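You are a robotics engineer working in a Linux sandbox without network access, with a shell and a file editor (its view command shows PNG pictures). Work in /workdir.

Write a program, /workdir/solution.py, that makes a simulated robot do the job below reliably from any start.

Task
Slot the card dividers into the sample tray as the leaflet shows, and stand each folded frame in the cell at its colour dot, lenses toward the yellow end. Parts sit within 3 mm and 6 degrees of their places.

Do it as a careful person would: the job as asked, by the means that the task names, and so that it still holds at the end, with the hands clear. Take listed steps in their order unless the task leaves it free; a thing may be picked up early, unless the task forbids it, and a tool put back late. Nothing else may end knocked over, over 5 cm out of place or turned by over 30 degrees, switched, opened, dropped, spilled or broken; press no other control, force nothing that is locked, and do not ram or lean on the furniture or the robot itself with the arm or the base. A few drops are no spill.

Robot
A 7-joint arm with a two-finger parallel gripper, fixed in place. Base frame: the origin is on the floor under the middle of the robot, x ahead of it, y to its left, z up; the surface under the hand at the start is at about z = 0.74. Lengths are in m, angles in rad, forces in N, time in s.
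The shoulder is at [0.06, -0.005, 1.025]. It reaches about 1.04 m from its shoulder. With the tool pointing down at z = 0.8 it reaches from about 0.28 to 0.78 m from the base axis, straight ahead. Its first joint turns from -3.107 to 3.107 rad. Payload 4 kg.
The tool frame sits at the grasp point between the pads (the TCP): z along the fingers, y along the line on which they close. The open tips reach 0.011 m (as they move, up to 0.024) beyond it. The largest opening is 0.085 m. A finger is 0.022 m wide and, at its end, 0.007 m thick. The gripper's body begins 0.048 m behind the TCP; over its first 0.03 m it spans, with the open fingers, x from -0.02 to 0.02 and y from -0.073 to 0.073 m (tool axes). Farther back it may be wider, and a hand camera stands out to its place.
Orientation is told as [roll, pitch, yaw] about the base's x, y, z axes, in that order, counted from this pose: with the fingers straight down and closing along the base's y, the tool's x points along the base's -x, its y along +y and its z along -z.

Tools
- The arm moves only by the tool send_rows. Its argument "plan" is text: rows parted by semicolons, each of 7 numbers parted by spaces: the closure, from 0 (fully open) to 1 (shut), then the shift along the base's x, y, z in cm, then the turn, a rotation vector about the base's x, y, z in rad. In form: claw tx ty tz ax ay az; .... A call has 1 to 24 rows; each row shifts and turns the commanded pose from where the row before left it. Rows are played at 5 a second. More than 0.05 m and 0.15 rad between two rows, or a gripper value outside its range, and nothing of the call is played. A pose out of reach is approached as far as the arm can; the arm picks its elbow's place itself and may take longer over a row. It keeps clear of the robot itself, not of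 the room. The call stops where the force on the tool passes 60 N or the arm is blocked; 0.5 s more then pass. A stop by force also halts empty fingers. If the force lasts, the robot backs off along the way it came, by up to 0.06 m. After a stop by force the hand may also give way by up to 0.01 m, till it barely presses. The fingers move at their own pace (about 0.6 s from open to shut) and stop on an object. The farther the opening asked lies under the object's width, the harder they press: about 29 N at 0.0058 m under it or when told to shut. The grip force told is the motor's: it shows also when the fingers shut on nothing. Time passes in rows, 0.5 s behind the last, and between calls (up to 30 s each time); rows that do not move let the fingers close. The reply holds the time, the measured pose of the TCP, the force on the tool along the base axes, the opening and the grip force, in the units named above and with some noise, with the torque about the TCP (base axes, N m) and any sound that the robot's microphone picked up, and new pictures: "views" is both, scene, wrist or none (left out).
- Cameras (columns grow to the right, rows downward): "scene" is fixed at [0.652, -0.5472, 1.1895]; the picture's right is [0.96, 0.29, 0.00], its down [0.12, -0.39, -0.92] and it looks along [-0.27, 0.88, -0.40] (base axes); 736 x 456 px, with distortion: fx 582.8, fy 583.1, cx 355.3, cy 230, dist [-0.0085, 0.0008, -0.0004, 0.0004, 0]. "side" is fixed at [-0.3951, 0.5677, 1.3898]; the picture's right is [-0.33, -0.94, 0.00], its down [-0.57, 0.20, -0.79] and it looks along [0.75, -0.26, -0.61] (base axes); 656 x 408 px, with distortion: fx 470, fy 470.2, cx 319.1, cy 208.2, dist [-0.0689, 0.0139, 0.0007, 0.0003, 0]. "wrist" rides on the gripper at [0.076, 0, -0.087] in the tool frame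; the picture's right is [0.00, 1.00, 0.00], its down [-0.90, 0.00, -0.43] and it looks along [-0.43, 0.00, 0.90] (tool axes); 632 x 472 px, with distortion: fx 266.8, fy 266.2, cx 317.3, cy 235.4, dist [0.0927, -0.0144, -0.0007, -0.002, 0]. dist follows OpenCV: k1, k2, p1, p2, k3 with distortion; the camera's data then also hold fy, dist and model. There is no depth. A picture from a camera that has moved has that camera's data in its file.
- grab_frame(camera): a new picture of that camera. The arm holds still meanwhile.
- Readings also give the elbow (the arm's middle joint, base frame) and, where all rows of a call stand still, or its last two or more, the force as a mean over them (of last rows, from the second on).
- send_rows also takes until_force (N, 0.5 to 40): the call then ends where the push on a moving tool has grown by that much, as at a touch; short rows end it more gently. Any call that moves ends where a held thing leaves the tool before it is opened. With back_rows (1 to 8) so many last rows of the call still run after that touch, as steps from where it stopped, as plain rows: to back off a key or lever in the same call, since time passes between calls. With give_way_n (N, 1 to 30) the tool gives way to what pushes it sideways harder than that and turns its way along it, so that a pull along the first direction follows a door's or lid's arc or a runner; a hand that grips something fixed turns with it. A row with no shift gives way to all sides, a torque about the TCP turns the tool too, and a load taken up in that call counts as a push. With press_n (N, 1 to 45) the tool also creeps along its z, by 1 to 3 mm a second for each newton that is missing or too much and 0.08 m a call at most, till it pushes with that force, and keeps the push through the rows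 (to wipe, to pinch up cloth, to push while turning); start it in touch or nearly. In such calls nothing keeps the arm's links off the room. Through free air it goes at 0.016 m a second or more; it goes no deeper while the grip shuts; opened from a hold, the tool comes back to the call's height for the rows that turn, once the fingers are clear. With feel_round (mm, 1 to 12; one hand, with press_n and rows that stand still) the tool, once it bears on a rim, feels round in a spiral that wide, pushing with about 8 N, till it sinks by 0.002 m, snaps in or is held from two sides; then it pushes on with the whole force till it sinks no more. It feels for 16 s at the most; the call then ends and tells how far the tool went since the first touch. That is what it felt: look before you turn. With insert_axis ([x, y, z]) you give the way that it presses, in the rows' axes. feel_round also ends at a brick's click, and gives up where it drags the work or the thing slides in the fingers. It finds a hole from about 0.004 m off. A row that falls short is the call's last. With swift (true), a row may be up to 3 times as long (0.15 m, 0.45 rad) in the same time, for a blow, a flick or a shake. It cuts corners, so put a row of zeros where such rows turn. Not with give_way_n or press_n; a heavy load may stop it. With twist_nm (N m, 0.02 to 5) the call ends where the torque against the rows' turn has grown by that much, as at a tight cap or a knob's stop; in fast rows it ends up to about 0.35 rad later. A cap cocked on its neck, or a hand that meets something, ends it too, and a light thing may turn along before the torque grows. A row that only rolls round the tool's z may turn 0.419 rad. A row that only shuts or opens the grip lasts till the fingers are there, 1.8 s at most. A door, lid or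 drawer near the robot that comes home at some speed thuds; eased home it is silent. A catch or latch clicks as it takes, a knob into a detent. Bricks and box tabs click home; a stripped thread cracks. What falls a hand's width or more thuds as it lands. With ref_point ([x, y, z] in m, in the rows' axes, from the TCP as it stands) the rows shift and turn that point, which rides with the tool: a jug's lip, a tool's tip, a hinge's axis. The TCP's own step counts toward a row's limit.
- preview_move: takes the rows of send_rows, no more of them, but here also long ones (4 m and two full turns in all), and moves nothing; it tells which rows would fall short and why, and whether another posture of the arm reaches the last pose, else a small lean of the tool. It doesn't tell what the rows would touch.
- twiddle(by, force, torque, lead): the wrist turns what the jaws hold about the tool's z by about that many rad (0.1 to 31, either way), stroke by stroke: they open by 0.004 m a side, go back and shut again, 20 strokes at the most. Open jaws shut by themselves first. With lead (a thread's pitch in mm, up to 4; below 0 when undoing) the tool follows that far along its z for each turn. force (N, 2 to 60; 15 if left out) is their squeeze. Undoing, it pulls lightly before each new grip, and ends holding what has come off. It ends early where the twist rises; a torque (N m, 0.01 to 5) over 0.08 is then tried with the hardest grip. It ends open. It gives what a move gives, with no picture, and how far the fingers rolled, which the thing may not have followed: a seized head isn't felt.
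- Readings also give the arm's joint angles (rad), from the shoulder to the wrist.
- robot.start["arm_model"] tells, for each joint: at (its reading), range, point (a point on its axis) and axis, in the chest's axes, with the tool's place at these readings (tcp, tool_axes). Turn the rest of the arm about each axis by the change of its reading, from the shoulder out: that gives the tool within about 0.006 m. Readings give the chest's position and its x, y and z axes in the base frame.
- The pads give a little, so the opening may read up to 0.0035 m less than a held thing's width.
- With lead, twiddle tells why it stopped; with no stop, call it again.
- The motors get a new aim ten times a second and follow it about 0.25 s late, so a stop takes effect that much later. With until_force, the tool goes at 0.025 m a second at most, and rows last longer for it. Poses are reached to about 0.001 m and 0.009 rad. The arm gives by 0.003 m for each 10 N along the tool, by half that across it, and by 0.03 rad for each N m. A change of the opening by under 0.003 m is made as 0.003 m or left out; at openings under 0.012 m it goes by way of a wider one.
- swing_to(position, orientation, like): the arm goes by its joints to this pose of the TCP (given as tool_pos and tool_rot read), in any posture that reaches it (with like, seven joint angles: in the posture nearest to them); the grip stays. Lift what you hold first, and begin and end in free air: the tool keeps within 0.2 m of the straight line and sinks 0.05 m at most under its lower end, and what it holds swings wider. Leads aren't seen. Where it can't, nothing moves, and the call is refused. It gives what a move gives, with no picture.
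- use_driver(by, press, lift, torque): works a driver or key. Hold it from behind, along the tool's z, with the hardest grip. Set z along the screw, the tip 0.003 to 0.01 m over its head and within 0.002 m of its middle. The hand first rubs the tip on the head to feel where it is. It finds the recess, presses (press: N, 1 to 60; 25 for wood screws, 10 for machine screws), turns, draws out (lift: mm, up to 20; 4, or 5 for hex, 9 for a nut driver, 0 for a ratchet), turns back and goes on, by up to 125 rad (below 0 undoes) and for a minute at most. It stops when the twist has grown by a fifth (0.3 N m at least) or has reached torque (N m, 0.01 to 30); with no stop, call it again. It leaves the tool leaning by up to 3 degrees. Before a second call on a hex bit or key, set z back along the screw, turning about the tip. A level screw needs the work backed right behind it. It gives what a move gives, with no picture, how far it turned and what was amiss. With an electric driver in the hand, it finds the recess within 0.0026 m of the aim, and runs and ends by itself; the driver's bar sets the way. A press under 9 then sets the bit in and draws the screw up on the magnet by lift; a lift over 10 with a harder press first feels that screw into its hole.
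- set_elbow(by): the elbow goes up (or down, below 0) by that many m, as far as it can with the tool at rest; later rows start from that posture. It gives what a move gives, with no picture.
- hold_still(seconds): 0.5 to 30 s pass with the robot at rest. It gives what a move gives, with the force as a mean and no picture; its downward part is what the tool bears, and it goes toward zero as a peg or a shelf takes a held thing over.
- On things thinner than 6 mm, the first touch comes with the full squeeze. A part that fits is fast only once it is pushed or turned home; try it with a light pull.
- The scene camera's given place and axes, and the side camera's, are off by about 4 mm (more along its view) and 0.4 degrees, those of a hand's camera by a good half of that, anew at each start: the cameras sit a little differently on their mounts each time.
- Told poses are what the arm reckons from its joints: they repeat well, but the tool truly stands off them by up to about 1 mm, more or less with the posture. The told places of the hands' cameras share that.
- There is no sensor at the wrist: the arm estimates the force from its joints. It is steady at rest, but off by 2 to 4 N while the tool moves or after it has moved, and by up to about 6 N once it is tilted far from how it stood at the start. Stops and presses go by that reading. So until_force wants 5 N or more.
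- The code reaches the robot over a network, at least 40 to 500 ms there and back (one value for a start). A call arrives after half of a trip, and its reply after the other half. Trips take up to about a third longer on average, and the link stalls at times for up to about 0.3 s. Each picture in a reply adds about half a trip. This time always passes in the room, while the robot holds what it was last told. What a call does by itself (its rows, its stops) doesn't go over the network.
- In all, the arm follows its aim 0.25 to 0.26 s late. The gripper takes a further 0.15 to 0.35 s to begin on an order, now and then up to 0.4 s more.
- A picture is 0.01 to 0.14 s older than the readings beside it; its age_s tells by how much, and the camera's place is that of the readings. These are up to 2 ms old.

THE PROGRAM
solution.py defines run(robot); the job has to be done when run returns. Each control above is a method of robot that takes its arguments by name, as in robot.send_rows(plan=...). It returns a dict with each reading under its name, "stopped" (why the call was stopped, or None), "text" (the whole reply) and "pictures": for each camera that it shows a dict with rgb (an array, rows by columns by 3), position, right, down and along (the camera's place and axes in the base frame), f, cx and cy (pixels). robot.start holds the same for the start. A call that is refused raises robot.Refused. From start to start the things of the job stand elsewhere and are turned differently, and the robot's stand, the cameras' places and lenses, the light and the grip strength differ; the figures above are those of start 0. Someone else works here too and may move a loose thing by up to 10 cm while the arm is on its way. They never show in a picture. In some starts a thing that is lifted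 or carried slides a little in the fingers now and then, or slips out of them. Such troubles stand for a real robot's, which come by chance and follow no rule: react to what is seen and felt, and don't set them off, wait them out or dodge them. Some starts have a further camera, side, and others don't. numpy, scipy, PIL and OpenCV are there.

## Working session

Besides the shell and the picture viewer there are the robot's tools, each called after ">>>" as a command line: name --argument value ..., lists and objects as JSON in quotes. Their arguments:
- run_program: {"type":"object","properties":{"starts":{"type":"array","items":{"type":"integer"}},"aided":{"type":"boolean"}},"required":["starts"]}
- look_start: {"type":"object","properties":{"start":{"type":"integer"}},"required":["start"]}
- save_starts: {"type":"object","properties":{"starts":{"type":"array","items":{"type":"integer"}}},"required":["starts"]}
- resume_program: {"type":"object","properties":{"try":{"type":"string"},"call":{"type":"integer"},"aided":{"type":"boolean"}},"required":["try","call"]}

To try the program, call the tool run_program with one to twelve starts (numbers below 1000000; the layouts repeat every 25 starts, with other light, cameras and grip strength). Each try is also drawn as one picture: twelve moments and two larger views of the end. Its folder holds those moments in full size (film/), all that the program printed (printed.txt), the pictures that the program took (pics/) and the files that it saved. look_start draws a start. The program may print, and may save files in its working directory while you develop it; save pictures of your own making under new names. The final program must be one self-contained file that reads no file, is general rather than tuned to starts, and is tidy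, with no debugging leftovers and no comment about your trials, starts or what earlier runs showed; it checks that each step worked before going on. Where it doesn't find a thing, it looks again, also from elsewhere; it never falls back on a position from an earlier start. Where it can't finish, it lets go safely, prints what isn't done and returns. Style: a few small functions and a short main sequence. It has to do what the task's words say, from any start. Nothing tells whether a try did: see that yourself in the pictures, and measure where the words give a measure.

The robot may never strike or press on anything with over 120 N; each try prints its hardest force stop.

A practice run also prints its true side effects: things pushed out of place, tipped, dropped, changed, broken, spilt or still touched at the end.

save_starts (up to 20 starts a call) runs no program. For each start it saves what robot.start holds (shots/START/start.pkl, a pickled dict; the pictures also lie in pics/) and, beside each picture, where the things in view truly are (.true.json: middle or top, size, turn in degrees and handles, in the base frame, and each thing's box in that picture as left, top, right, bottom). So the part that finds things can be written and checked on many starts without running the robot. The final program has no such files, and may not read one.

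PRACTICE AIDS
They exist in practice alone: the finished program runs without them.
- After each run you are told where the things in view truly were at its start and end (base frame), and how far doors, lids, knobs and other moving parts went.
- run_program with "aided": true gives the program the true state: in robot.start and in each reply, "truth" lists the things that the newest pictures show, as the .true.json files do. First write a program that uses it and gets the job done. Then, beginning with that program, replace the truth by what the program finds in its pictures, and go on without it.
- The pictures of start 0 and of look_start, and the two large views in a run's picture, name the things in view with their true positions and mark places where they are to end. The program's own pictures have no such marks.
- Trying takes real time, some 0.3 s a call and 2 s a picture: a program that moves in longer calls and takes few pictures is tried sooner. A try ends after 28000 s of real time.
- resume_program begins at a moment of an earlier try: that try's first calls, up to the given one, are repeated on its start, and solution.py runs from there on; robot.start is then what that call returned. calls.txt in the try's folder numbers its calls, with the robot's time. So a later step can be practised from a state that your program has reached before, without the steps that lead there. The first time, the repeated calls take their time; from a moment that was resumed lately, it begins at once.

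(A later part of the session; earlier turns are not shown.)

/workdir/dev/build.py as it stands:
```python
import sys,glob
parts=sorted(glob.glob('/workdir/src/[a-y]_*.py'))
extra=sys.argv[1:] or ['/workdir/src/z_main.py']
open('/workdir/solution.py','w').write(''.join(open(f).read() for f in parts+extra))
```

View /workdir/runs/039_start110/film.png

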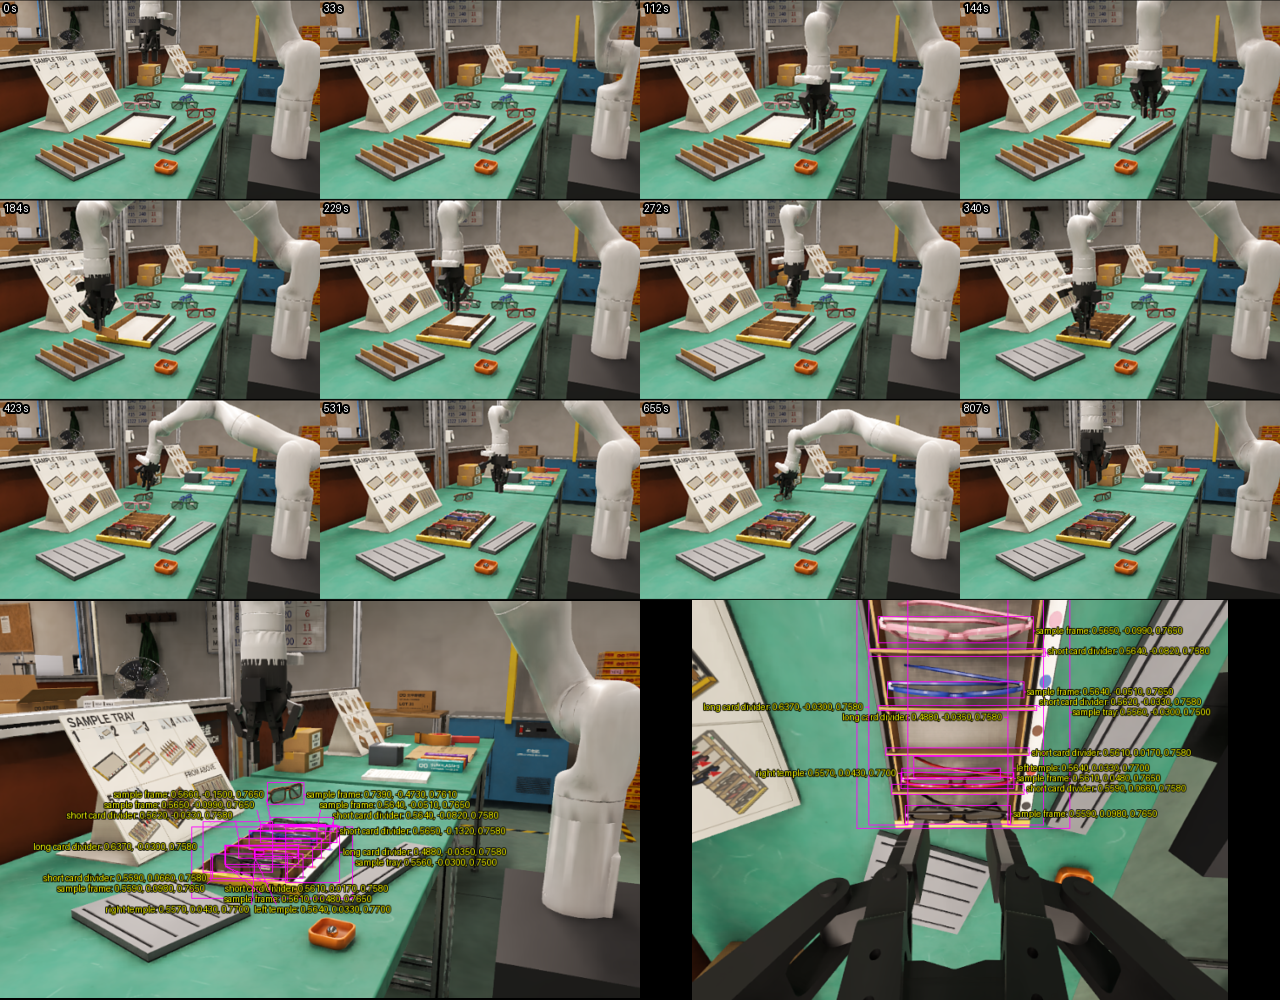

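```bash
cd /workdir; cat runs/039_start110/printed.txt; sed -n '1,3p;225,330p' runs/039_start110/calls.txt | cut -c1-200; ls runs/039_start110/pics | head -5; ls runs/039_start110/pics | wc -l
```

```text
Not done: brown frame: something was in the way.
1 1.2 s send_rows
2 14.2 s swing_to
3 15.6 s send_rows
225 360.2 s send_rows
226 361.2 s send_rows
227 361.3 s grab_frame
228 366.2 s send_rows
229 366.3 s grab_frame
230 367.4 s send_rows
231 368.1 s send_rows
232 370.3 s send_rows
233 371.1 s send_rows
234 372.3 s send_rows
235 373.2 s send_rows
236 377.2 s send_rows
237 377.3 s grab_frame
238 383.9 s send_rows
239 384.0 s grab_frame
240 385.3 s send_rows
241 387.5 s send_rows
242 388.2 s send_rows
243 389.2 s send_rows
244 389.9 s send_rows
245 391.9 s send_rows
246 392.7 s send_rows
247 394.0 s send_rows
248 395.2 s send_rows
249 395.3 s grab_frame
250 400.9 s send_rows
251 402.6 s send_rows
252 402.7 s grab_frame
253 404.5 s send_rows
254 405.3 s send_rows
255 406.1 s send_rows
256 408.6 s send_rows
257 414.8 s send_rows
258 416.9 s send_rows
259 420.0 s send_rows
260 421.5 s send_rows
261 423.2 s send_rows
262 424.2 s send_rows
263 429.6 s send_rows
264 433.1 s send_rows
265 433.2 s grab_frame
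266 438.9 s send_rows
267 438.9 s grab_frame
268 440.6 s send_rows
269 442.2 s send_rows
270 442.9 s send_rows
271 444.9 s send_rows
272 445.7 s send_rows
273 446.9 s send_rows
274 448.1 s send_rows
275 448.1 s grab_frame
276 452.9 s send_rows
277 452.9 s grab_frame
278 454.0 s send_rows
279 456.3 s send_rows
280 457.1 s send_rows
281 458.6 s send_rows
282 459.5 s send_rows
283 463.3 s send_rows
284 463.4 s grab_frame
285 469.3 s send_rows
286 470.0 s send_rows
287 470.1 s grab_frame
288 471.5 s send_rows
289 473.3 s send_rows
290 474.0 s send_rows
291 476.0 s send_rows
292 476.8 s send_rows
293 478.2 s send_rows
294 479.1 s send_rows
295 479.2 s grab_frame
296 482.6 s send_rows
297 482.6 s grab_frame
298 483.8 s send_rows
299 486.0 s send_rows
300 486.8 s send_rows
301 488.4 s send_rows
302 489.3 s send_rows
303 493.1 s send_rows
304 493.2 s grab_frame
305 499.9 s send_rows
306 500.9 s send_rows
307 501.0 s grab_frame
308 503.2 s send_rows
309 504.7 s send_rows
310 505.5 s send_rows
311 507.4 s send_rows
312 508.2 s send_rows
313 509.4 s send_rows
314 510.4 s send_rows
315 510.5 s grab_frame
316 513.8 s send_rows
317 513.8 s grab_frame
318 514.9 s send_rows
319 517.0 s send_rows
320 517.8 s send_rows
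321 519.7 s send_rows
322 520.8 s send_rows
323 524.6 s send_rows
324 524.7 s grab_frame
325 531.3 s send_rows
326 534.8 s send_rows
327 534.9 s grab_frame
328 537.1 s send_rows
329 538.6 s send_rows
330 539.4 s send_rows
000_scene.json
000_scene.png
000_side.json
000_side.png
000_wrist.json
190
```

```bash
cd /workdir; cp solution.py dev/solution_039.py; python3 dev/build.py src/z_main.py dev/aid.py
```

```text
(no output)
```

>>> run_program --starts '[110,119,138]' --aided true

```text
start 110: the program ran to its end; ended at 812 s after 453 calls; force stops 0; side effects: none; picture: runs/040_start110/film.png
truly, at the start (base frame, m): sample tray middle [0.556, -0.029, 0.75], turned -88.0 degrees; long card divider middle [0.345, -0.019, 0.758], turned -103.0 degrees; long card divider middle [0.382, -0.028, 0.758], turned -103.0 degrees; short card divider middle [0.638, 0.326, 0.758], turned -19.0 degrees; short card divider middle [0.627, 0.292, 0.758], turned -19.0 degrees; short card divider middle [0.615, 0.258, 0.758], turned -19.0 degrees; short card divider middle [0.603, 0.224, 0.758], turned -19.0 degrees; short card divider middle [0.592, 0.19, 0.758], turned -19.0 degrees; sample frame middle [0.655, -0.351, 0.761], turned 174.0 degrees; sample frame middle [0.378, -0.268, 0.761], turned -151.0 degrees; sample frame middle [0.731, -0.471, 0.761], turned -119.0 degrees; sample frame middle [0.506, -0.496, 0.761], turned 76.0 degrees; sample frame middle [0.684, -0.273, 0.761], turned -164.0 degrees; sample frame middle [0.479, -0.37, 0.761], turned -163.0 degrees; long divider holder middle [0.364, -0.024, 0.746], turned -103.0 degrees; right temple middle [0.682, -0.279, 0.766], turned to 0.0 degrees (shut 0.0, open 90.0)
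truly, at the end (base frame, m): sample tray middle [0.556, -0.03, 0.75], turned -88.0 degrees; long card divider middle [0.488, -0.035, 0.758], turned 92.0 degrees; long card divider middle [0.637, -0.03, 0.758], turned 92.0 degrees; short card divider middle [0.559, 0.066, 0.758], turned 2.0 degrees; short card divider middle [0.561, 0.017, 0.758], turned 2.0 degrees; short card divider middle [0.562, -0.033, 0.758], turned 2.0 degrees; short card divider middle [0.564, -0.082, 0.758], turned 2.0 degrees; short card divider middle [0.565, -0.132, 0.758], turned 2.0 degrees; sample frame middle [0.559, 0.098, 0.765], turned -178.0 degrees; sample frame middle [0.561, 0.049, 0.765], turned -178.0 degrees; sample frame middle [0.738, -0.474, 0.761], turned -110.0 degrees; sample frame middle [0.563, -0.051, 0.765], turned -178.0 degrees; sample frame middle [0.565, -0.1, 0.765], turned -178.0 degrees; sample frame middle [0.566, -0.15, 0.765], turned -178.0 degrees; left temple middle [0.565, 0.034, 0.77], turned to 8.0 degrees (shut 8.0, open 90.0); right temple middle [0.557, 0.044, 0.77], turned to 0.0 degrees (shut 0.0, open 90.0)
truly, parts that move: right temple turns from 0 (shut) to 90 (open) degrees: 0 at the start, 0 to 0.2 on the way, 0 at the end; left temple turns from 8 (shut) to 90 (open) degrees: 8 at the start, 8 to 8 on the way, 8 at the end
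241 58 TROUBLE carry/set_down/touch something was in the way
332 74 TROUBLE carry/set_down/touch something was in the way
362 78 TROUBLE carry/set_down/touch something was in the way
392 82 TROUBLE carry/set_down/touch something was in the way
418 86 TROUBLE carry/set_down/touch something was in the way
443 90 TROUBLE carry/set_down/touch something was in the way
453 91 Not done: brown frame: something was in the way.
again ['brown frame', 'brown frame', 'brown frame', 'brown frame', 'brown frame'] dots True pics 92 calls 453 time 812.4

start 119: the program ran to its end; ended at 1754 s after 957 calls; force stops 0; side effects: none; picture: runs/040_start119/film.png
truly, at the start (base frame, m): sample tray middle [0.587, 0.464, 0.75], turned -54.0 degrees; long card divider middle [0.433, 0.307, 0.758], turned -38.0 degrees; long card divider middle [0.457, 0.337, 0.758], turned -38.0 degrees; short card divider middle [0.255, 0.672, 0.758], turned 43.0 degrees; short card divider middle [0.28, 0.646, 0.758], turned 43.0 degrees; short card divider middle [0.304, 0.62, 0.758], turned 43.0 degrees; short card divider middle [0.329, 0.593, 0.758], turned 43.0 degrees; short card divider middle [0.354, 0.567, 0.758], turned 43.0 degrees; sample frame middle [0.744, 0.315, 0.761], turned -122.0 degrees; sample frame middle [0.629, 0.189, 0.761], turned 46.0 degrees; sample frame middle [0.892, 0.14, 0.761], turned -24.0 degrees; sample frame middle [0.746, -0.006, 0.761], turned -35.0 degrees; sample frame middle [0.779, 0.247, 0.761], turned 36.0 degrees; sample frame middle [0.68, 0.128, 0.761], turned 67.0 degrees; left temple middle [0.616, 0.197, 0.766], turned to 8.0 degrees (shut 8.0, open 90.0); right temple middle [0.627, 0.195, 0.766], turned to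 0.0 degrees (shut 0.0, open 90.0)
truly, at the end (base frame, m): sample tray middle [0.587, 0.464, 0.75], turned -54.0 degrees; long card divider middle [0.654, 0.508, 0.758], turned 126.0 degrees; long card divider middle [0.534, 0.422, 0.758], turned -54.0 degrees; short card divider middle [0.536, 0.546, 0.758], turned 36.0 degrees; short card divider middle [0.565, 0.505, 0.758], turned 36.0 degrees; short card divider middle [0.594, 0.465, 0.758], turned 36.0 degrees; short card divider middle [0.623, 0.425, 0.758], turned 36.0 degrees; short card divider middle [0.652, 0.385, 0.758], turned 36.0 degrees; sample frame middle [0.518, 0.571, 0.765], turned -144.0 degrees; sample frame middle [0.548, 0.531, 0.765], turned -144.0 degrees; sample frame middle [0.279, 0.628, 0.774], turned 73.0 degrees; sample frame middle [0.604, 0.45, 0.765], turned -144.0 degrees; sample frame middle [0.778, 0.247, 0.761], turned 40.0 degrees; sample frame middle [0.662, 0.37, 0.765], turned -144.0 degrees; left temple middle [0.615, 0.44, 0.77], turned to 8.0 degrees (shut 8.0, open 90.0); right temple middle [0.604, 0.443, 0.77], turned to 0.0 degrees (shut 0.0, open 90.0)
truly, parts that move: left temple turns from 8 (shut) to 90 (open) degrees: 8 at the start, 8 to 8 on the way, 8 at the end; right temple turns from 0 (shut) to 90 (open) degrees: 0 at the start, 0 to 0.3 on the way, 0 at the end
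54 20 FOUND 0.80 280 [   0   85   15  100   -5 -179]  [  3.79   9.1  -12.75] yaw -0.6 tilt 100/3
54 20 TAKE x -62 roll -25 d 12[0.78 0.78 0.78 1.43 0.08 0.96]
59 21 TROUBLE recover/take/touch something was in the way
69 25 FOUND 0.97 380 [   2   71   32    0   -3 -180]  [ 3.64 -3.83 -6.35] yaw 0.1 tilt 3/3
69 25 TAKE x 0 roll 10 d 12[0.7  0.77 0.8  1.49 0.06 0.18]
102 30 HOME long divider 1 True
282 70 STAGE brown frame
304 73 STAGE brown frame
324 76 STAGE brown frame
345 79 STAGE brown frame
392 87 STAGE pink frame
392 87 TROUBLE stage there is no free place to set it down
435 94 STAGE brown frame
456 97 STAGE brown frame
478 100 STAGE brown frame
499 103 STAGE brown frame
522 107 STAGE pink frame
522 107 TROUBLE stage there is no free place to set it down
544 110 STAGE brown frame
566 113 STAGE brown frame
588 116 STAGE brown frame
610 119 STAGE brown frame
634 123 STAGE pink frame
634 123 TROUBLE stage there is no free place to set it down
653 126 STAGE brown frame
672 129 STAGE brown frame
693 132 STAGE brown frame
714 135 STAGE brown frame
738 139 STAGE pink frame
738 139 TROUBLE stage there is no free place to set it down
756 142 STAGE brown frame
777 145 STAGE brown frame
798 148 STAGE brown frame
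819 151 STAGE brown frame
842 155 STAGE pink frame
842 155 TROUBLE stage there is no free place to set it down
861 158 STAGE brown frame
881 161 STAGE brown frame
904 164 STAGE brown frame
925 167 STAGE brown frame
949 171 STAGE pink frame
949 171 TROUBLE stage there is no free place to set it down
957 172 Not done: brown frame: it does not sit at its place.
957 172 Not done: pink frame: there is no free place to set it down.
again ['long divider 1', 'long divider 1', 'brown frame', 'pink frame', 'brown frame', 'pink frame', 'brown frame', 'pink frame', 'brown frame', 'pink frame', 'brown frame', 'pink frame'] dots True pics 173 calls 957 time 1754.1

start 138: the program ran to its end; ended at 1238 s after 588 calls; force stops 0; side effects: none; picture: runs/040_start138/film.png
truly, at the start (base frame, m): sample tray middle [0.416, 0.476, 0.75], turned -35.0 degrees; long card divider middle [0.215, 0.333, 0.758], turned -52.0 degrees; long card divider middle [0.245, 0.356, 0.758], turned -52.0 degrees; short card divider middle [0.117, 0.771, 0.758], turned 41.0 degrees; short card divider middle [0.141, 0.744, 0.758], turned 41.0 degrees; short card divider middle [0.165, 0.717, 0.758], turned 41.0 degrees; short card divider middle [0.189, 0.69, 0.758], turned 41.0 degrees; short card divider middle [0.213, 0.663, 0.758], turned 41.0 degrees; sample frame middle [0.693, 0.249, 0.761], turned 107.0 degrees; sample frame middle [0.444, 0.181, 0.761], turned -139.0 degrees; sample frame middle [0.757, 0.15, 0.761], turned -116.0 degrees; sample frame middle [0.562, 0.095, 0.761], turned -169.0 degrees; sample frame middle [0.594, 0.313, 0.761], turned 25.0 degrees; sample frame middle [0.472, 0.148, 0.761], turned -128.0 degrees; long divider holder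 middle [0.23, 0.345, 0.746], turned -52.0 degrees; right temple middle [0.445, 0.175, 0.766], turned to 0.0 degrees (shut 0.0, open 90.0)
truly, at the end (base frame, m): sample tray middle [0.417, 0.476, 0.75], turned -35.0 degrees; long card divider middle [0.38, 0.419, 0.758], turned 145.0 degrees; long card divider middle [0.465, 0.54, 0.758], turned 145.0 degrees; short card divider middle [0.504, 0.423, 0.758], turned 55.0 degrees; short card divider middle [0.464, 0.451, 0.758], turned 55.0 degrees; short card divider middle [0.423, 0.479, 0.758], turned 55.0 degrees; short card divider middle [0.382, 0.508, 0.758], turned 55.0 degrees; short card divider middle [0.342, 0.536, 0.758], turned 55.0 degrees; sample frame middle [0.316, 0.555, 0.765], turned -124.0 degrees; sample frame middle [0.357, 0.527, 0.765], turned -124.0 degrees; sample frame middle [0.397, 0.498, 0.765], turned -125.0 degrees; sample frame middle [0.438, 0.47, 0.765], turned -125.0 degrees; sample frame middle [0.479, 0.441, 0.765], turned -125.0 degrees; sample frame middle [0.519, 0.413, 0.765], turned -125.0 degrees; left temple middle [0.493, 0.435, 0.77], turned to 8.0 degrees (shut 8.0, open 90.0); right temple middle [0.481, 0.435, 0.77], turned to 0.0 degrees (shut 0.0, open 90.0)
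truly, parts that move: right temple turns from 0 (shut) to 90 (open) degrees: 0 at the start, 0 to 0.1 on the way, 0 at the end; left temple turns from 8 (shut) to 90 (open) degrees: 8 at the start, 8 to 8 on the way, 8 at the end
55 20 FOUND 0.97 805 [  1  75  27   0  -3 179]  [-0.15  0.99 -0.74] yaw 0.3 tilt 3/3
55 20 TAKE x 0 roll 0 d 12[ 0.92  0.68  0.79 -1.54 -0.06 -0.  ]
97 28 FOUND 0.97 795 [  1  76  27   0  -3 179]  [-0.99  0.64 -0.65] yaw 0.4 tilt 3/3
97 28 TAKE x 0 roll 0 d 12[ 0.92  0.68  0.79 -1.54 -0.06 -0.  ]
134 36 FOUND 0.97 770 [   0   76   27    0    3 -179]  [-0.29  0.39 -1.33] yaw 0.1 tilt 3/3
134 36 TAKE x 0 roll 0 d 12[ 0.93  0.68  0.79 -1.52  0.05  0.  ]
176 44 FOUND 0.96 737 [   3   75   27    0    3 -180]  [ 0.84  0.59 -1.29] yaw -0.7 tilt 3/3
176 44 TAKE x 0 roll 0 d 12[ 0.93  0.68  0.79 -1.53  0.04  0.  ]
218 52 FOUND 0.97 785 [  1  76  27   0  -4 179]  [-0.65  1.04 -0.58] yaw -0.6 tilt 4/3
218 52 TAKE x 0 roll 0 d 12[ 0.92  0.68  0.79 -1.54 -0.06  0.  ]
254 57 HOME long divider 1 True
265 62 FOUND 0.98 563 [ -89 -241   19    7    0  -18]  [ 1.14 -1.18 -0.72] yaw 0.3 tilt 7/7
265 62 TAKE x 0 roll 0 d 12[ 1.14  0.36  0.79  1.08 -0.    0.11]
296 67 HOME long divider 2 True
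328 74 TROUBLE lift it slipped out of the fingers
338 78 FOUND 0.88 262 [-313   38   18    5    0 -104]  [ 0.46  0.2  -0.4 ] yaw 0.5 tilt 5/1
338 78 TAKE x 12 roll 0 d 12[ 1.4   0.69  0.78 -0.67  0.01  0.08]
372 83 HOME short divider 2 True
again ['long divider 1', 'long divider 1', 'long divider 1', 'long divider 1', 'long divider 1', 'short divider 2'] dots True pics 129 calls 588 time 1237.4
```

```bash
cd /workdir; awk '$1>=225 && $1<=365' runs/040_start110/log.txt | cut -c1-210
```

```text
225 56 take brown 0.87 0.78 307 d [ 0.83  0.01  0.51 -0.12 -0.01 -0.1 ] true 0.1 0.4 -0.5 yaw 0.5 tilt 0
230 56 take/pinch/touch/feel z 50.1 F [0.0, -0.9, -2.2] w 33.2 None 
231 56 take/pinch/touch z 46.1 F [0.7, 0.3, -0.2] w 33.2 None 
232 56 take/pinch/grip/open_to z 46.6 F [0.9, -1.1, -0.4] w 27.3 None 
234 57 take/in_hand brown 0.86 0.73 325 d [ 1.15  1.82  0.32 -0.4  -1.09  0.96] true 0.1 0.6 -0.0 yaw 0.6 tilt 0
237 58 carry/visit tray 0.83 0.83 145 d [-0.5  -0.07  0.19 -0.1   0.09 -0.08] true 1.4 0.6 -0.2 yaw 0.2 tilt 0
237 58 carry/visit tray 0.84 0.83 147 d [-0.48 -0.08  0.22 -0.1   0.1  -0.08] true 1.4 0.6 -0.2 yaw 0.2 tilt 0
237 58 carry/in_hand brown 0.77 0.59 217 d [ 0.1  -0.32  0.09 -0.51  0.38  0.07] true -0.4 0.5 -1.9 yaw 0.2 tilt 1
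241 58 carry/set_down/touch/feel z 56.9 F [-0.3, -1.4, -0.7] w 27.3 stopped in row 8: the force on the tool changed by as much as was asked; the commanded pose now lies on the ro 
241 58 PRINT TROUBLE carry/set_down/touch something was in the way
244 58 back_off/feel z 46.9 F [-0.5, 0.6, 0.7] w 27.3 None 
250 59 is_home/is_home/visit tray 0.90 0.56 242 d [ 0.34 -0.37  0.6  -0.06  0.07  0.05] true 1.0 0.9 -0.6 yaw 0.2 tilt 0
250 59 is_home/is_home/visit tray 0.90 0.56 242 d [ 0.33 -0.36  0.61 -0.06  0.07  0.05] true 1.0 0.9 -0.6 yaw 0.2 tilt 0
250 59 is_home/is_home brown 0.19 0.21 56 d [ -2.56 -21.91   0.11  -0.17  -0.14  -0.32] true 1.2 -27.7 -0.2 yaw 0.5 tilt 0
250 59 HOME brown frame False
250 59 MOVE blue frame
252 60 take blue 0.79 0.57 322 d [-3.99 -0.5   0.04 -0.1  -0.03 -0.31] true -1.0 0.2 -0.0 yaw -0.2 tilt 0
257 60 take/pinch/touch/feel z 51.0 F [1.3, 1.3, -1.1] w 32.5 None 
258 60 take/pinch/touch z 47.0 F [1.8, -1.1, -0.8] w 32.5 None 
259 60 take/pinch/grip/open_to z 47.4 F [1.5, -0.9, 0.0] w 23.9 None 
261 61 take/in_hand blue 0.92 0.54 329 d [-0.46 -0.11  0.38 -0.02 -0.45  1.35] true -0.2 -0.1 -0.7 yaw 0.5 tilt 1
263 62 carry/visit tray 0.77 0.74 179 d [-0.07  0.08  0.6  -0.04  0.01  0.03] true 1.1 0.9 -0.6 yaw 0.1 tilt 0
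263 62 carry/visit tray 0.78 0.74 181 d [-0.08  0.08  0.61 -0.04  0.01  0.02] true 1.1 0.9 -0.6 yaw 0.1 tilt 0
263 62 carry/in_hand blue 0.88 0.58 314 d [ 0.33  0.28 -0.3   0.34 -0.67  1.03] true -0.9 -0.1 -0.5 yaw 0.3 tilt 1
265 62 carry/set_down/touch/feel z 54.4 F [-0.4, -0.6, -1.2] w 23.6 None 
266 62 carry/set_down/touch z 51.9 F [-0.7, -0.4, 1.1] w 23.6 None 
270 63 is_home/is_home/visit tray 0.91 0.65 251 d [-0.09  0.13  0.6  -0.06  0.08 -0.02] true 1.2 0.7 -0.6 yaw 0.2 tilt 0
270 63 is_home/is_home/visit tray 0.91 0.65 250 d [-0.1   0.13  0.6  -0.06  0.08 -0.02] true 1.2 0.7 -0.6 yaw 0.2 tilt 0
270 63 is_home/is_home blue 0.83 0.38 354 d [-0.12 -0.19  0.26 -0.02 -0.    0.27] true 0.1 1.1 -0.3 yaw -0.1 tilt 0
270 63 HOME blue frame True
270 63 MOVE pink frame
273 64 take pink 0.87 0.74 344 d [ 0.42  1.68  1.12 -0.08  0.    0.16] true -0.3 0.9 -1.1 yaw -0.2 tilt 0
277 64 take/pinch/touch/feel z 51.0 F [0.2, -0.1, 0.8] w 33.2 None 
278 64 take/pinch/touch z 47.7 F [1.2, 0.3, -1.7] w 33.2 None 
279 64 take/pinch/grip/open_to z 48.1 F [-0.8, -0.4, 0.0] w 23.9 None 
281 65 take/in_hand pink 0.93 0.69 329 d [-0.47  0.19  1.37  0.95 -0.5   1.8 ] true 0.2 0.5 -1.7 yaw 0.1 tilt 1
283 66 carry/visit tray 0.79 0.76 125 d [-0.01  0.08  0.5  -0.04 -0.   -0.04] true 1.2 0.6 -0.5 yaw 0.2 tilt 0
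283 66 carry/visit tray 0.79 0.76 125 d [-0.01  0.08  0.5  -0.04 -0.   -0.04] true 1.2 0.7 -0.5 yaw 0.2 tilt 0
283 66 carry/in_hand pink 0.79 0.62 277 d [-0.34  0.21  0.28  0.21  0.25  0.73] true 0.5 0.2 -1.1 yaw 0.3 tilt 1
287 66 carry/set_down/touch/feel z 52.9 F [-1.3, -0.7, -0.9] w 23.9 None 
288 66 carry/set_down/touch z 51.9 F [-0.3, 0.7, 4.4] w 23.9 None 
292 67 is_home/is_home/visit tray 0.89 0.74 298 d [ 0.24 -0.39  0.55 -0.09  0.04  0.01] true 1.0 1.0 -0.5 yaw 0.2 tilt 0
292 67 is_home/is_home/visit tray 0.89 0.74 298 d [ 0.24 -0.39  0.55 -0.09  0.04  0.01] true 1.0 1.0 -0.6 yaw 0.2 tilt 0
292 67 is_home/is_home pink 0.72 0.42 305 d [ 0.09 -0.73  0.6  -0.01  0.    0.48] true -0.9 0.7 -0.6 yaw -0.3 tilt 0
292 67 HOME pink frame True
292 67 MOVE green frame
295 68 take green 0.65 0.83 255 d [ 1.13  2.12  0.15 -0.15 -0.01 -0.48] true -0.4 0.1 -0.1 yaw -0.0 tilt 0
300 68 take/pinch/touch/feel z 50.4 F [-0.5, -1.7, -0.2] w 33.2 None 
301 68 take/pinch/touch z 47.2 F [-0.1, -1.9, -2.4] w 33.2 None 
302 68 take/pinch/grip/open_to z 47.5 F [0.1, -2.1, -1.4] w 23.9 None 
304 69 take/in_hand green 0.88 0.58 315 d [-0.82 -0.15  0.46  0.28  0.33  1.95] true 0.2 0.5 0.1 yaw 0.0 tilt 1
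306 70 carry/visit tray 0.80 0.86 67 d [ 0.12 -0.9   0.07 -0.    0.02  0.17] true 0.9 1.9 -0.1 yaw 0.0 tilt 0
306 70 carry/visit tray 0.80 0.86 67 d [ 0.13 -1.04  0.    0.    0.03  0.17] true 0.9 2.1 0.0 yaw 0.0 tilt 0
306 70 carry/in_hand green 0.81 0.46 290 d [ 0.39  0.07 -0.29  0.06 -0.51  0.42] true -0.2 -0.2 0.1 yaw -0.3 tilt 1
309 70 carry/set_down/touch/feel z 52.8 F [0.9, -1.2, -1.7] w 23.9 None 
310 70 carry/set_down/touch z 51.2 F [1.6, -1.5, 1.6] w 23.9 None 
314 71 is_home/is_home/visit tray 0.84 0.68 195 d [-0.32  1.1   0.44 -0.07 -0.02 -0.17] true 1.2 0.8 -0.4 yaw 0.2 tilt 0
314 71 is_home/is_home/visit tray 0.85 0.68 195 d [-0.32  1.1   0.44 -0.07 -0.02 -0.17] true 1.2 0.8 -0.4 yaw 0.2 tilt 0
314 71 is_home/is_home green 0.65 0.60 277 d [ 0.13 -0.42  0.19 -0.01  0.01  0.39] true -0.1 0.9 -0.2 yaw -0.2 tilt 0
314 71 HOME green frame True
314 71 MOVE brown frame
317 72 take brown 0.86 0.76 307 d [ 0.31  2.12  0.33 -0.12 -0.01  1.56] true 0.6 1.0 -0.3 yaw -0.1 tilt 0
322 72 take/pinch/touch/feel z 49.4 F [-0.1, -1.3, 0.0] w 33.2 None 
323 72 take/pinch/touch z 45.9 F [0.8, -1.0, 0.4] w 33.2 None 
324 72 take/pinch/grip/open_to z 46.3 F [1.3, -2.9, 0.7] w 27.3 None 
326 73 take/in_hand brown 0.84 0.56 327 d [ 1.01  2.12  0.5   1.56 -0.96  1.15] true -0.8 0.0 -0.9 yaw 0.7 tilt 3
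329 74 carry/visit tray 0.52 0.49 78 d [-0.8  -1.   -0.32 -0.01  0.05  0.42] true 2.0 1.8 0.3 yaw -0.2 tilt 0
329 74 carry/visit tray 0.50 0.47 75 d [-0.55 -0.63  0.05  0.01  0.03  0.26] true 1.7 1.5 -0.0 yaw -0.1 tilt 0
329 74 carry/in_hand brown 0.74 0.53 203 d [-0.23 -0.25  0.27 -0.33  0.29  0.2 ] true -0.2 0.4 -0.8 yaw -0.1 tilt 1
332 74 carry/set_down/touch/feel z 56.6 F [-1.0, -0.1, -0.5] w 27.3 stopped in row 8: the force on the tool changed by as much as was asked; the commanded pose now lies on the ro 
332 74 PRINT TROUBLE carry/set_down/touch something was in the way
335 74 back_off/feel z 46.9 F [-1.3, -0.7, -1.2] w 27.3 None 
341 75 is_home/is_home/visit tray 0.90 0.59 240 d [ 1.02  0.91  0.42 -0.06  0.06 -0.39] true 1.0 0.9 -0.4 yaw 0.2 tilt 0
341 75 is_home/is_home/visit tray 0.90 0.57 239 d [ 1.01  0.91  0.42 -0.06  0.06 -0.39] true 1.0 0.9 -0.4 yaw 0.1 tilt 0
341 75 is_home/is_home brown 0.20 0.23 59 d [ -2.27 -21.7    0.14  -0.17  -0.14  -0.09] true 0.9 -28.0 -0.2 yaw 0.2 tilt 0
341 75 HOME brown frame False
341 75 MOVE brown frame
344 76 take brown 0.86 0.75 307 d [ 0.08  3.51  0.26 -0.12 -0.01  1.69] true 0.9 1.0 -0.3 yaw 0.3 tilt 0
353 76 take/pinch/touch/feel z 50.0 F [0.6, -0.6, 0.0] w 32.5 None 
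354 76 take/pinch/touch z 46.4 F [0.3, -1.9, -0.8] w 32.5 None 
355 76 take/pinch/grip/open_to z 46.4 F [0.7, -2.2, -0.1] w 27.3 None 
357 77 take/in_hand brown 0.84 0.73 316 d [ 1.22  1.56  0.21 -0.4  -1.06  1.25] true -0.7 0.6 -0.7 yaw 0.0 tilt 1
360 78 carry/visit tray 0.52 0.46 74 d [-1.07 -1.28 -0.53 -0.    0.08  0.45] true 2.1 2.2 0.5 yaw -0.3 tilt 0
360 78 carry/visit tray 0.51 0.45 73 d [-0.71 -0.78 -0.05 -0.01  0.06  0.23] true 1.7 1.7 0.1 yaw -0.1 tilt 0
360 78 carry/in_hand brown 0.73 0.52 198 d [-0.03 -0.34  0.33 -0.25  0.8   0.24] true -0.1 0.8 -2.0 yaw 0.5 tilt 1
362 78 carry/set_down/touch/feel z 57.0 F [1.3, -2.0, -1.0] w 27.3 stopped in row 8: the force on the tool changed by as much as was asked; the commanded pose now lies on the ro 
362 78 PRINT TROUBLE carry/set_down/touch something was in the way
365 78 back_off/feel z 47.0 F [0.3, -1.5, 1.5] w 27.3 None 
```

```bash
cd /workdir; awk '$1>=25 && $1<=260' runs/040_start138/log.txt | grep -v "recover/find \(tray\|lhold\|shold\)\|is_home lcard" | cut -c1-200 | head -120
```

```text
27 11 get_ready tray 0.99 0.95 628 d [-0.03 -0.03 -0.06 -0.05  0.01 -0.02] true 1.4 -0.5 -0.1 yaw -0.3 tilt 0
27 11 get_ready tray 0.98 0.95 598 d [ 0.09  0.   -0.04  0.01  0.02  0.01] true 1.2 -0.5 -0.1 yaw -0.3 tilt 0
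27 11 get_ready tray 0.99 0.95 656 d [-0.07  0.03  0.12  0.01 -0.01  0.01] true 1.4 -0.5 -0.3 yaw -0.3 tilt 0
27 11 SPOT {'tray': [422, 480, 740, 0, 0, -34], 'long holder': [229, 345, 740, 0, 0, -52], 'short holder': [164, 718, 740, 0, 0, -138], 'tin': [68, 551, 740, 0, 0, -31], 'black': [693, 250, 740, 0, 0,
29 12 get_ready/visit tray 0.98 0.94 462 d [-0.04  0.45  0.55 -0.07  0.05 -0.02] true 1.4 -1.0 -0.5 yaw -0.3 tilt 0
29 12 get_ready/visit tray 0.98 0.94 461 d [-0.04  0.45  0.55 -0.07  0.05 -0.02] true 1.4 -1.0 -0.5 yaw -0.3 tilt 0
29 12 MOVE long divider 1
32 13 take/visit lhold 1.00 1.00 128 d [ 0.2   0.42  0.23 -0.    0.02 -0.04] true 0.9 -0.5 -0.2 yaw 0.4 tilt 0
32 13 take/visit lhold 1.00 1.00 128 d [ 0.2   0.42  0.23 -0.    0.02 -0.04] true 0.9 -0.5 -0.2 yaw 0.4 tilt 0
34 14 take lcard 0.99 1.00 199 d [ 0.55  0.1   0.07 -0.    0.01  0.  ] true [ 0.78 -1.02 -0.07] yaw 0.4 tilt 0/0
36 14 take/pinch/grip/open_to z 39.7 F [0.0, 0.4, 2.5] w 2.4 None 
40 15 insert/visit tray 1.00 0.98 365 d [ 0.31 -0.77  0.62  0.02  0.05 -0.01] true 1.1 -0.2 -0.6 yaw -0.3 tilt 0
40 15 insert/visit tray 1.00 0.98 365 d [ 0.31 -0.77  0.63  0.03  0.05 -0.01] true 1.1 -0.2 -0.6 yaw -0.3 tilt 0
40 15 insert/in_hand lcard 0.84 0.33 97 d [ 0.   -0.47  0.1   0.01  0.11  0.09] true [0.12 0.04 0.23] yaw -0.3 tilt 0/0
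42 16 insert tray 0.93 0.79 116 d [ 0.25 -0.22  0.85 -0.06  0.    0.03] true 0.8 0.0 -0.9 yaw -0.3 tilt 0
42 16 insert tray 0.93 0.79 116 d [ 0.25 -0.22  0.85 -0.06  0.    0.02] true 0.8 0.0 -0.9 yaw -0.3 tilt 0
42 16 insert/in_hand lcard 0.65 1.00 79 d [0.   0.05 0.1  0.   0.09 0.09] true [-0.13  0.82 -0.11] yaw -0.2 tilt 2/2
45 16 insert/feel z 49.8 F [-2.5, 0.0, 4.7] w 2.7 None 
49 17 is_home/is_home/visit tray 0.89 0.84 370 d [ 0.16  0.57  0.54 -0.05  0.01  0.03] true 0.6 -0.5 -0.5 yaw -0.3 tilt 0
49 17 is_home/is_home/visit tray 0.88 0.85 369 d [ 0.16  0.57  0.54 -0.06  0.01  0.03] true 0.6 -0.5 -0.5 yaw -0.3 tilt 0
49 17 HOME long divider 1 False
49 17 MOVE long divider 1
55 20 recover/find lcard 0.97 1.00 805 d [ 1.46 -0.99 11.78 -0.06 -3.4  -0.12] true [-0.15  0.99 -0.74] yaw 0.3 tilt 3/3
55 20 PRINT FOUND 0.97 805 [  1  75  27   0  -3 179]  [-0.15  0.99 -0.74] yaw 0.3 tilt 3/3
55 20 PRINT TAKE x 0 roll 0 d 12[ 0.92  0.68  0.79 -1.54 -0.06 -0.  ]
58 21 recover/take lcard 0.78 1.00 820 d [-0.11  0.18  0.68 -0.25 -0.1   0.03] true [-0.01  0.75 -1.42] yaw 0.2 tilt 4/3
61 21 recover/take/touch/feel z 57.0 F [0.6, 0.5, 1.3] w 12.8 None 
62 21 recover/take/touch z 53.1 F [0.0, 1.1, 2.6] w 12.8 None 
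63 21 recover/take/grip/open_to z 53.6 F [0.2, 1.4, 2.8] w 2.4 None 
67 22 recover/regrip/visit lhold 1.00 1.00 77 d [-0.32  0.87  0.33  0.    0.02 -0.12] true 0.3 -0.3 -0.3 yaw 0.4 tilt 0
67 22 recover/regrip/visit lhold 1.00 1.00 77 d [-0.31  0.87  0.33  0.    0.02 -0.12] true 0.2 -0.3 -0.3 yaw 0.4 tilt 0
71 22 recover/regrip/feel z 54.2 F [0.7, 1.5, 0.3] w 2.4 stopped in row 8: the force on the tool changed by as much as was asked; the commanded pose now lies on the ro 
72 22 recover/regrip/open_to z 54.2 F [0.7, 1.4, 0.7] w 12.8 None 
75 22 recover/regrip/pinch/grip/open_to z 48.9 F [-0.4, 0.1, 1.0] w 2.4 None 
79 23 insert/visit tray 0.99 0.95 357 d [-0.15 -0.59  0.66  0.03  0.07  0.01] true 1.2 0.1 -0.7 yaw -0.2 tilt 0
79 23 insert/visit tray 0.99 0.95 357 d [-0.16 -0.59  0.66  0.03  0.07  0.01] true 1.2 0.1 -0.7 yaw -0.2 tilt 0
79 23 insert/in_hand lcard 0.87 1.00 102 d [ 0.01  0.66  0.07 -0.01  0.11  0.18] true [-0.17 -0.03  0.17] yaw 0.2 tilt 0/1
81 24 insert tray 0.88 0.67 106 d [ 0.42  0.06  0.95 -0.06 -0.01  0.03] true 0.8 0.0 -1.0 yaw -0.3 tilt 0
81 24 insert tray 0.88 0.67 106 d [ 0.42  0.06  0.96 -0.06 -0.01  0.03] true 0.8 0.0 -1.0 yaw -0.3 tilt 0
81 24 insert/in_hand lcard 0.83 1.00 102 d [ 0.    0.15  0.09 -0.    0.09  0.14] true [ 0.02 -0.43  0.19] yaw -0.6 tilt 2/2
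87 24 insert/feel z 49.7 F [-2.2, -0.4, 1.9] w 2.7 stopped in row 9: the force on the tool changed by as much as was asked; the commanded pose now lies on the ro 
91 25 is_home/is_home/visit tray 0.91 0.85 383 d [ 0.03  0.62  0.43 -0.05  0.02  0.06] true 0.8 -0.6 -0.4 yaw -0.3 tilt 0
91 25 is_home/is_home/visit tray 0.91 0.84 382 d [ 0.03  0.62  0.43 -0.05  0.02  0.06] true 0.8 -0.6 -0.4 yaw -0.3 tilt 0
91 25 HOME long divider 1 False
91 25 MOVE long divider 1
97 28 recover/find lcard 0.97 1.00 795 d [ 1.27  0.33 11.73 -0.01 -3.39  0.04] true [-0.99  0.64 -0.65] yaw 0.4 tilt 3/3
97 28 PRINT FOUND 0.97 795 [  1  76  27   0  -3 179]  [-0.99  0.64 -0.65] yaw 0.4 tilt 3/3
97 28 PRINT TAKE x 0 roll 0 d 12[ 0.92  0.68  0.79 -1.54 -0.06 -0.  ]
100 29 recover/take lcard 0.87 1.00 903 d [-0.11  0.11  0.41 -0.14 -0.08  0.03] true [-0.85  0.5  -1.06] yaw 0.3 tilt 3/3
103 29 recover/take/touch/feel z 55.8 F [-0.1, -0.1, 0.9] w 12.8 None 
104 29 recover/take/touch z 52.4 F [1.2, 1.2, 0.9] w 12.8 None 
105 29 recover/take/grip/open_to z 52.9 F [1.2, 0.8, 0.7] w 2.4 None 
109 30 recover/regrip/visit lhold 0.99 0.80 75 d [-0.2   1.01  0.36  0.    0.02 -0.12] true 0.0 -0.3 -0.4 yaw 0.4 tilt 0
109 30 recover/regrip/visit lhold 0.99 0.80 75 d [-0.21  1.01  0.36  0.    0.02 -0.12] true 0.0 -0.3 -0.4 yaw 0.4 tilt 0
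112 30 recover/regrip/feel z 53.7 F [0.8, -0.3, 0.7] w 2.4 stopped in row 8: the force on the tool changed by as much as was asked; the commanded pose now lies on the ro 
113 30 recover/regrip/open_to z 53.8 F [1.0, -0.3, 0.8] w 12.8 None 
116 30 recover/regrip/pinch/grip/open_to z 48.8 F [0.3, -2.1, 0.4] w 2.4 None 
120 31 insert/visit tray 1.00 0.97 360 d [ 0.07 -0.61  0.65  0.02  0.04 -0.03] true 0.9 0.1 -0.6 yaw -0.2 tilt 0
120 31 insert/visit tray 1.00 0.97 360 d [ 0.07 -0.61  0.65  0.02  0.04 -0.03] true 0.9 0.1 -0.7 yaw -0.2 tilt 0
120 31 insert/in_hand lcard 0.76 0.33 89 d [ 0.    0.15  0.11 -0.    0.1   0.16] true [-0.68 -0.04 -3.37] yaw -0.4 tilt 0/3
122 32 insert tray 0.89 0.70 116 d [ 0.38  0.33  0.86 -0.06 -0.    0.01] true 0.5 -0.3 -0.9 yaw -0.2 tilt 0
122 32 insert tray 0.89 0.70 116 d [ 0.38  0.34  0.86 -0.06 -0.    0.01] true 0.5 -0.3 -0.9 yaw -0.2 tilt 0
122 32 insert/in_hand lcard 0.69 1.00 85 d [ 0.    0.02  0.11 -0.    0.1   0.07] true [-0.27  0.2  -3.82] yaw -0.4 tilt 2/1
124 32 insert/feel z 55.4 F [1.6, -0.7, 0.6] w 2.4 stopped in row 6: the force on the tool changed by as much as was asked; the commanded pose now lies on the ro 
128 33 is_home/is_home/visit tray 0.93 0.88 390 d [-0.03  0.2   0.5  -0.02  0.02  0.06] true 0.6 -0.5 -0.5 yaw -0.3 tilt 0
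128 33 is_home/is_home/visit tray 0.93 0.88 389 d [-0.03  0.2   0.5  -0.02  0.02  0.06] true 0.6 -0.5 -0.5 yaw -0.3 tilt 0
128 33 HOME long divider 1 False
128 33 MOVE long divider 1
134 36 recover/find lcard 0.97 1.00 770 d [-0.35 -0.37 12.33  0.04  2.69  0.5 ] true [-0.29  0.39 -1.33] yaw 0.1 tilt 3/3
134 36 PRINT FOUND 0.97 770 [   0   76   27    0    3 -179]  [-0.29  0.39 -1.33] yaw 0.1 tilt 3/3
134 36 PRINT TAKE x 0 roll 0 d 12[ 0.93  0.68  0.79 -1.52  0.05  0.  ]
137 37 recover/take lcard 0.88 1.00 915 d [ 0.27  0.07  0.24 -0.03  0.11 -0.04] true [-0.59  0.32 -1.57] yaw 0.1 tilt 3/3
139 37 recover/take/touch/feel z 58.2 F [0.4, -0.3, 0.9] w 12.8 None 
140 37 recover/take/touch z 54.4 F [-0.5, -0.6, 0.0] w 12.8 None 
141 37 recover/take/grip/open_to z 54.7 F [-0.4, -0.6, 0.0] w 2.4 None 
145 38 recover/regrip/visit lhold 1.00 1.00 78 d [ 0.36  0.58  0.57 -0.    0.03  0.25] true -0.3 0.0 -0.6 yaw -0.0 tilt 0
145 38 recover/regrip/visit lhold 1.00 1.00 78 d [ 0.38  0.58  0.57 -0.    0.03  0.25] true -0.3 0.0 -0.6 yaw -0.0 tilt 0
147 38 recover/regrip/feel z 55.6 F [0.5, 0.5, 2.5] w 2.4 stopped in row 8: the force on the tool changed by as much as was asked; the commanded pose now lies on the ro 
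148 38 recover/regrip/open_to z 55.6 F [0.5, 0.5, 2.0] w 12.8 None 
157 38 recover/regrip/pinch/grip/open_to z 48.3 F [-0.1, -0.7, 0.5] w 2.4 None 
161 39 insert/visit tray 1.00 1.00 352 d [-0.24 -0.3   0.9   0.01  0.04  0.08] true 1.0 -0.1 -0.9 yaw -0.2 tilt 0
161 39 insert/visit tray 1.00 1.00 352 d [-0.25 -0.3   0.89  0.01  0.03  0.08] true 1.0 -0.1 -0.9 yaw -0.2 tilt 0
161 39 insert/in_hand lcard 0.78 0.33 90 d [ 0.    0.19  0.13 -0.    0.08  0.17] true [-1.23 -0.51 -0.03] yaw -0.6 tilt 0/0
163 40 insert tray 0.84 0.60 110 d [ 0.4   0.13  0.89 -0.06  0.01 -0.03] true 0.6 -0.3 -0.9 yaw -0.2 tilt 0
163 40 insert tray 0.84 0.60 110 d [ 0.4   0.12  0.89 -0.06  0.01 -0.03] true 0.6 -0.3 -0.9 yaw -0.2 tilt 0
163 40 insert/in_hand lcard 0.81 1.00 100 d [ 0.   -0.02  0.1   0.    0.08  0.03] true [-0.35  0.54  0.41] yaw -0.3 tilt 2/2
166 40 insert/feel z 54.9 F [0.5, -0.9, 2.6] w 2.4 stopped in row 8: the force on the tool changed by as much as was asked; the commanded pose now lies on the ro 
170 41 is_home/is_home/visit tray 0.93 0.88 391 d [-0.3   0.06  0.31 -0.05  0.    0.06] true 0.9 -0.3 -0.3 yaw -0.3 tilt 0
170 41 is_home/is_home/visit tray 0.93 0.88 391 d [-0.3   0.06  0.3  -0.06  0.    0.06] true 0.9 -0.3 -0.3 yaw -0.3 tilt 0
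170 41 HOME long divider 1 False
170 41 MOVE long divider 1
176 44 recover/find lcard 0.96 1.00 737 d [-1.71  0.83 12.34  0.08  2.5   0.42] true [ 0.84  0.59 -1.29] yaw -0.7 tilt 3/3
176 44 PRINT FOUND 0.96 737 [   3   75   27    0    3 -180]  [ 0.84  0.59 -1.29] yaw -0.7 tilt 3/3
176 44 PRINT TAKE x 0 roll 0 d 12[ 0.93  0.68  0.79 -1.53  0.04  0.  ]
179 45 recover/take lcard 0.86 1.00 878 d [ 0.23  0.04  0.13 -0.05  0.12 -0.04] true [ 0.59  0.54 -1.42] yaw -0.6 tilt 3/3
182 45 recover/take/touch/feel z 57.1 F [1.9, 0.3, 0.2] w 12.8 None 
183 45 recover/take/touch z 53.8 F [1.4, 0.4, 2.7] w 12.8 None 
184 45 recover/take/grip/open_to z 54.2 F [1.4, 0.4, 2.8] w 2.4 None 
188 46 recover/regrip/visit lhold 1.00 1.00 76 d [-0.15  0.92  0.25  0.    0.01 -0.09] true 0.1 -0.0 -0.2 yaw 0.4 tilt 0
188 46 recover/regrip/visit lhold 1.00 1.00 76 d [-0.16  0.92  0.25  0.    0.01 -0.09] true 0.1 -0.0 -0.2 yaw 0.4 tilt 0
190 46 recover/regrip/feel z 54.7 F [0.5, 0.0, 1.6] w 2.4 stopped in row 8: the force on the tool changed by as much as was asked; the commanded pose now lies on the ro 
191 46 recover/regrip/open_to z 54.7 F [0.5, -0.1, 1.4] w 12.8 None 
194 46 recover/regrip/pinch/grip/open_to z 48.1 F [0.7, 0.3, -0.1] w 2.4 None 
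198 47 insert/visit tray 1.00 0.97 354 d [-0.08 -0.33  0.6   0.02  0.04  0.07] true 0.8 -0.1 -0.6 yaw -0.2 tilt 0
198 47 insert/visit tray 1.00 0.97 353 d [-0.09 -0.34  0.6   0.02  0.04  0.07] true 0.8 -0.1 -0.6 yaw -0.2 tilt 0
198 47 insert/in_hand lcard 0.78 0.33 92 d [ 0.    0.49  0.13 -0.    0.07  0.36] true [1.46 0.55 0.12] yaw -0.6 tilt 0/0
200 48 insert tray 0.95 0.85 121 d [ 0.35  0.16  1.14 -0.07 -0.02  0.03] true 0.5 -0.3 -1.1 yaw -0.3 tilt 0
200 48 insert tray 0.95 0.85 121 d [ 0.35  0.16  1.14 -0.07 -0.02  0.03] true 0.5 -0.3 -1.1 yaw -0.3 tilt 0
200 48 insert/in_hand lcard 0.79 1.00 96 d [ 0.01  0.05  0.05 -0.    0.08  0.07] true [-0.59 -0.06 -0.85] yaw -0.4 tilt 2/2
208 48 insert/feel z 49.7 F [0.7, -1.0, 1.1] w 2.4 stopped in row 9: the force on the tool changed by as much as was asked; the commanded pose now lies on the ro 
212 49 is_home/is_home/visit tray 0.91 0.86 382 d [-0.16  0.25  0.66 -0.09  0.02  0.01] true 0.6 -0.5 -0.7 yaw -0.3 tilt 0
212 49 is_home/is_home/visit tray 0.91 0.86 381 d [-0.16  0.25  0.66 -0.09  0.02  0.01] true 0.6 -0.5 -0.7 yaw -0.3 tilt 0
212 49 HOME long divider 1 False
212 49 MOVE long divider 1
218 52 recover/find lcard 0.97 1.00 785 d [ 2.49 -0.24 11.64  0.2  -3.53  0.08] true [-0.65  1.04 -0.58] yaw -0.6 tilt 4/3
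218 52 PRINT FOUND 0.97 785 [  1  76  27   0  -4 179]  [-0.65  1.04 -0.58] yaw -0.6 tilt 4/3
218 52 PRINT TAKE x 0 roll 0 d 12[ 0.92  0.68  0.79 -1.54 -0.06  0.  ]
221 53 recover/take lcard 0.82 1.00 862 d [-0.02  0.09  0.32 -0.16 -0.    0.01] true [-0.63  0.92 -0.89] yaw -0.6 tilt 4/3
225 53 recover/take/touch/feel z 57.2 F [0.8, -0.4, 1.7] w 12.8 None 
226 53 recover/take/touch z 53.1 F [1.4, 0.9, 2.3] w 12.8 None 
```

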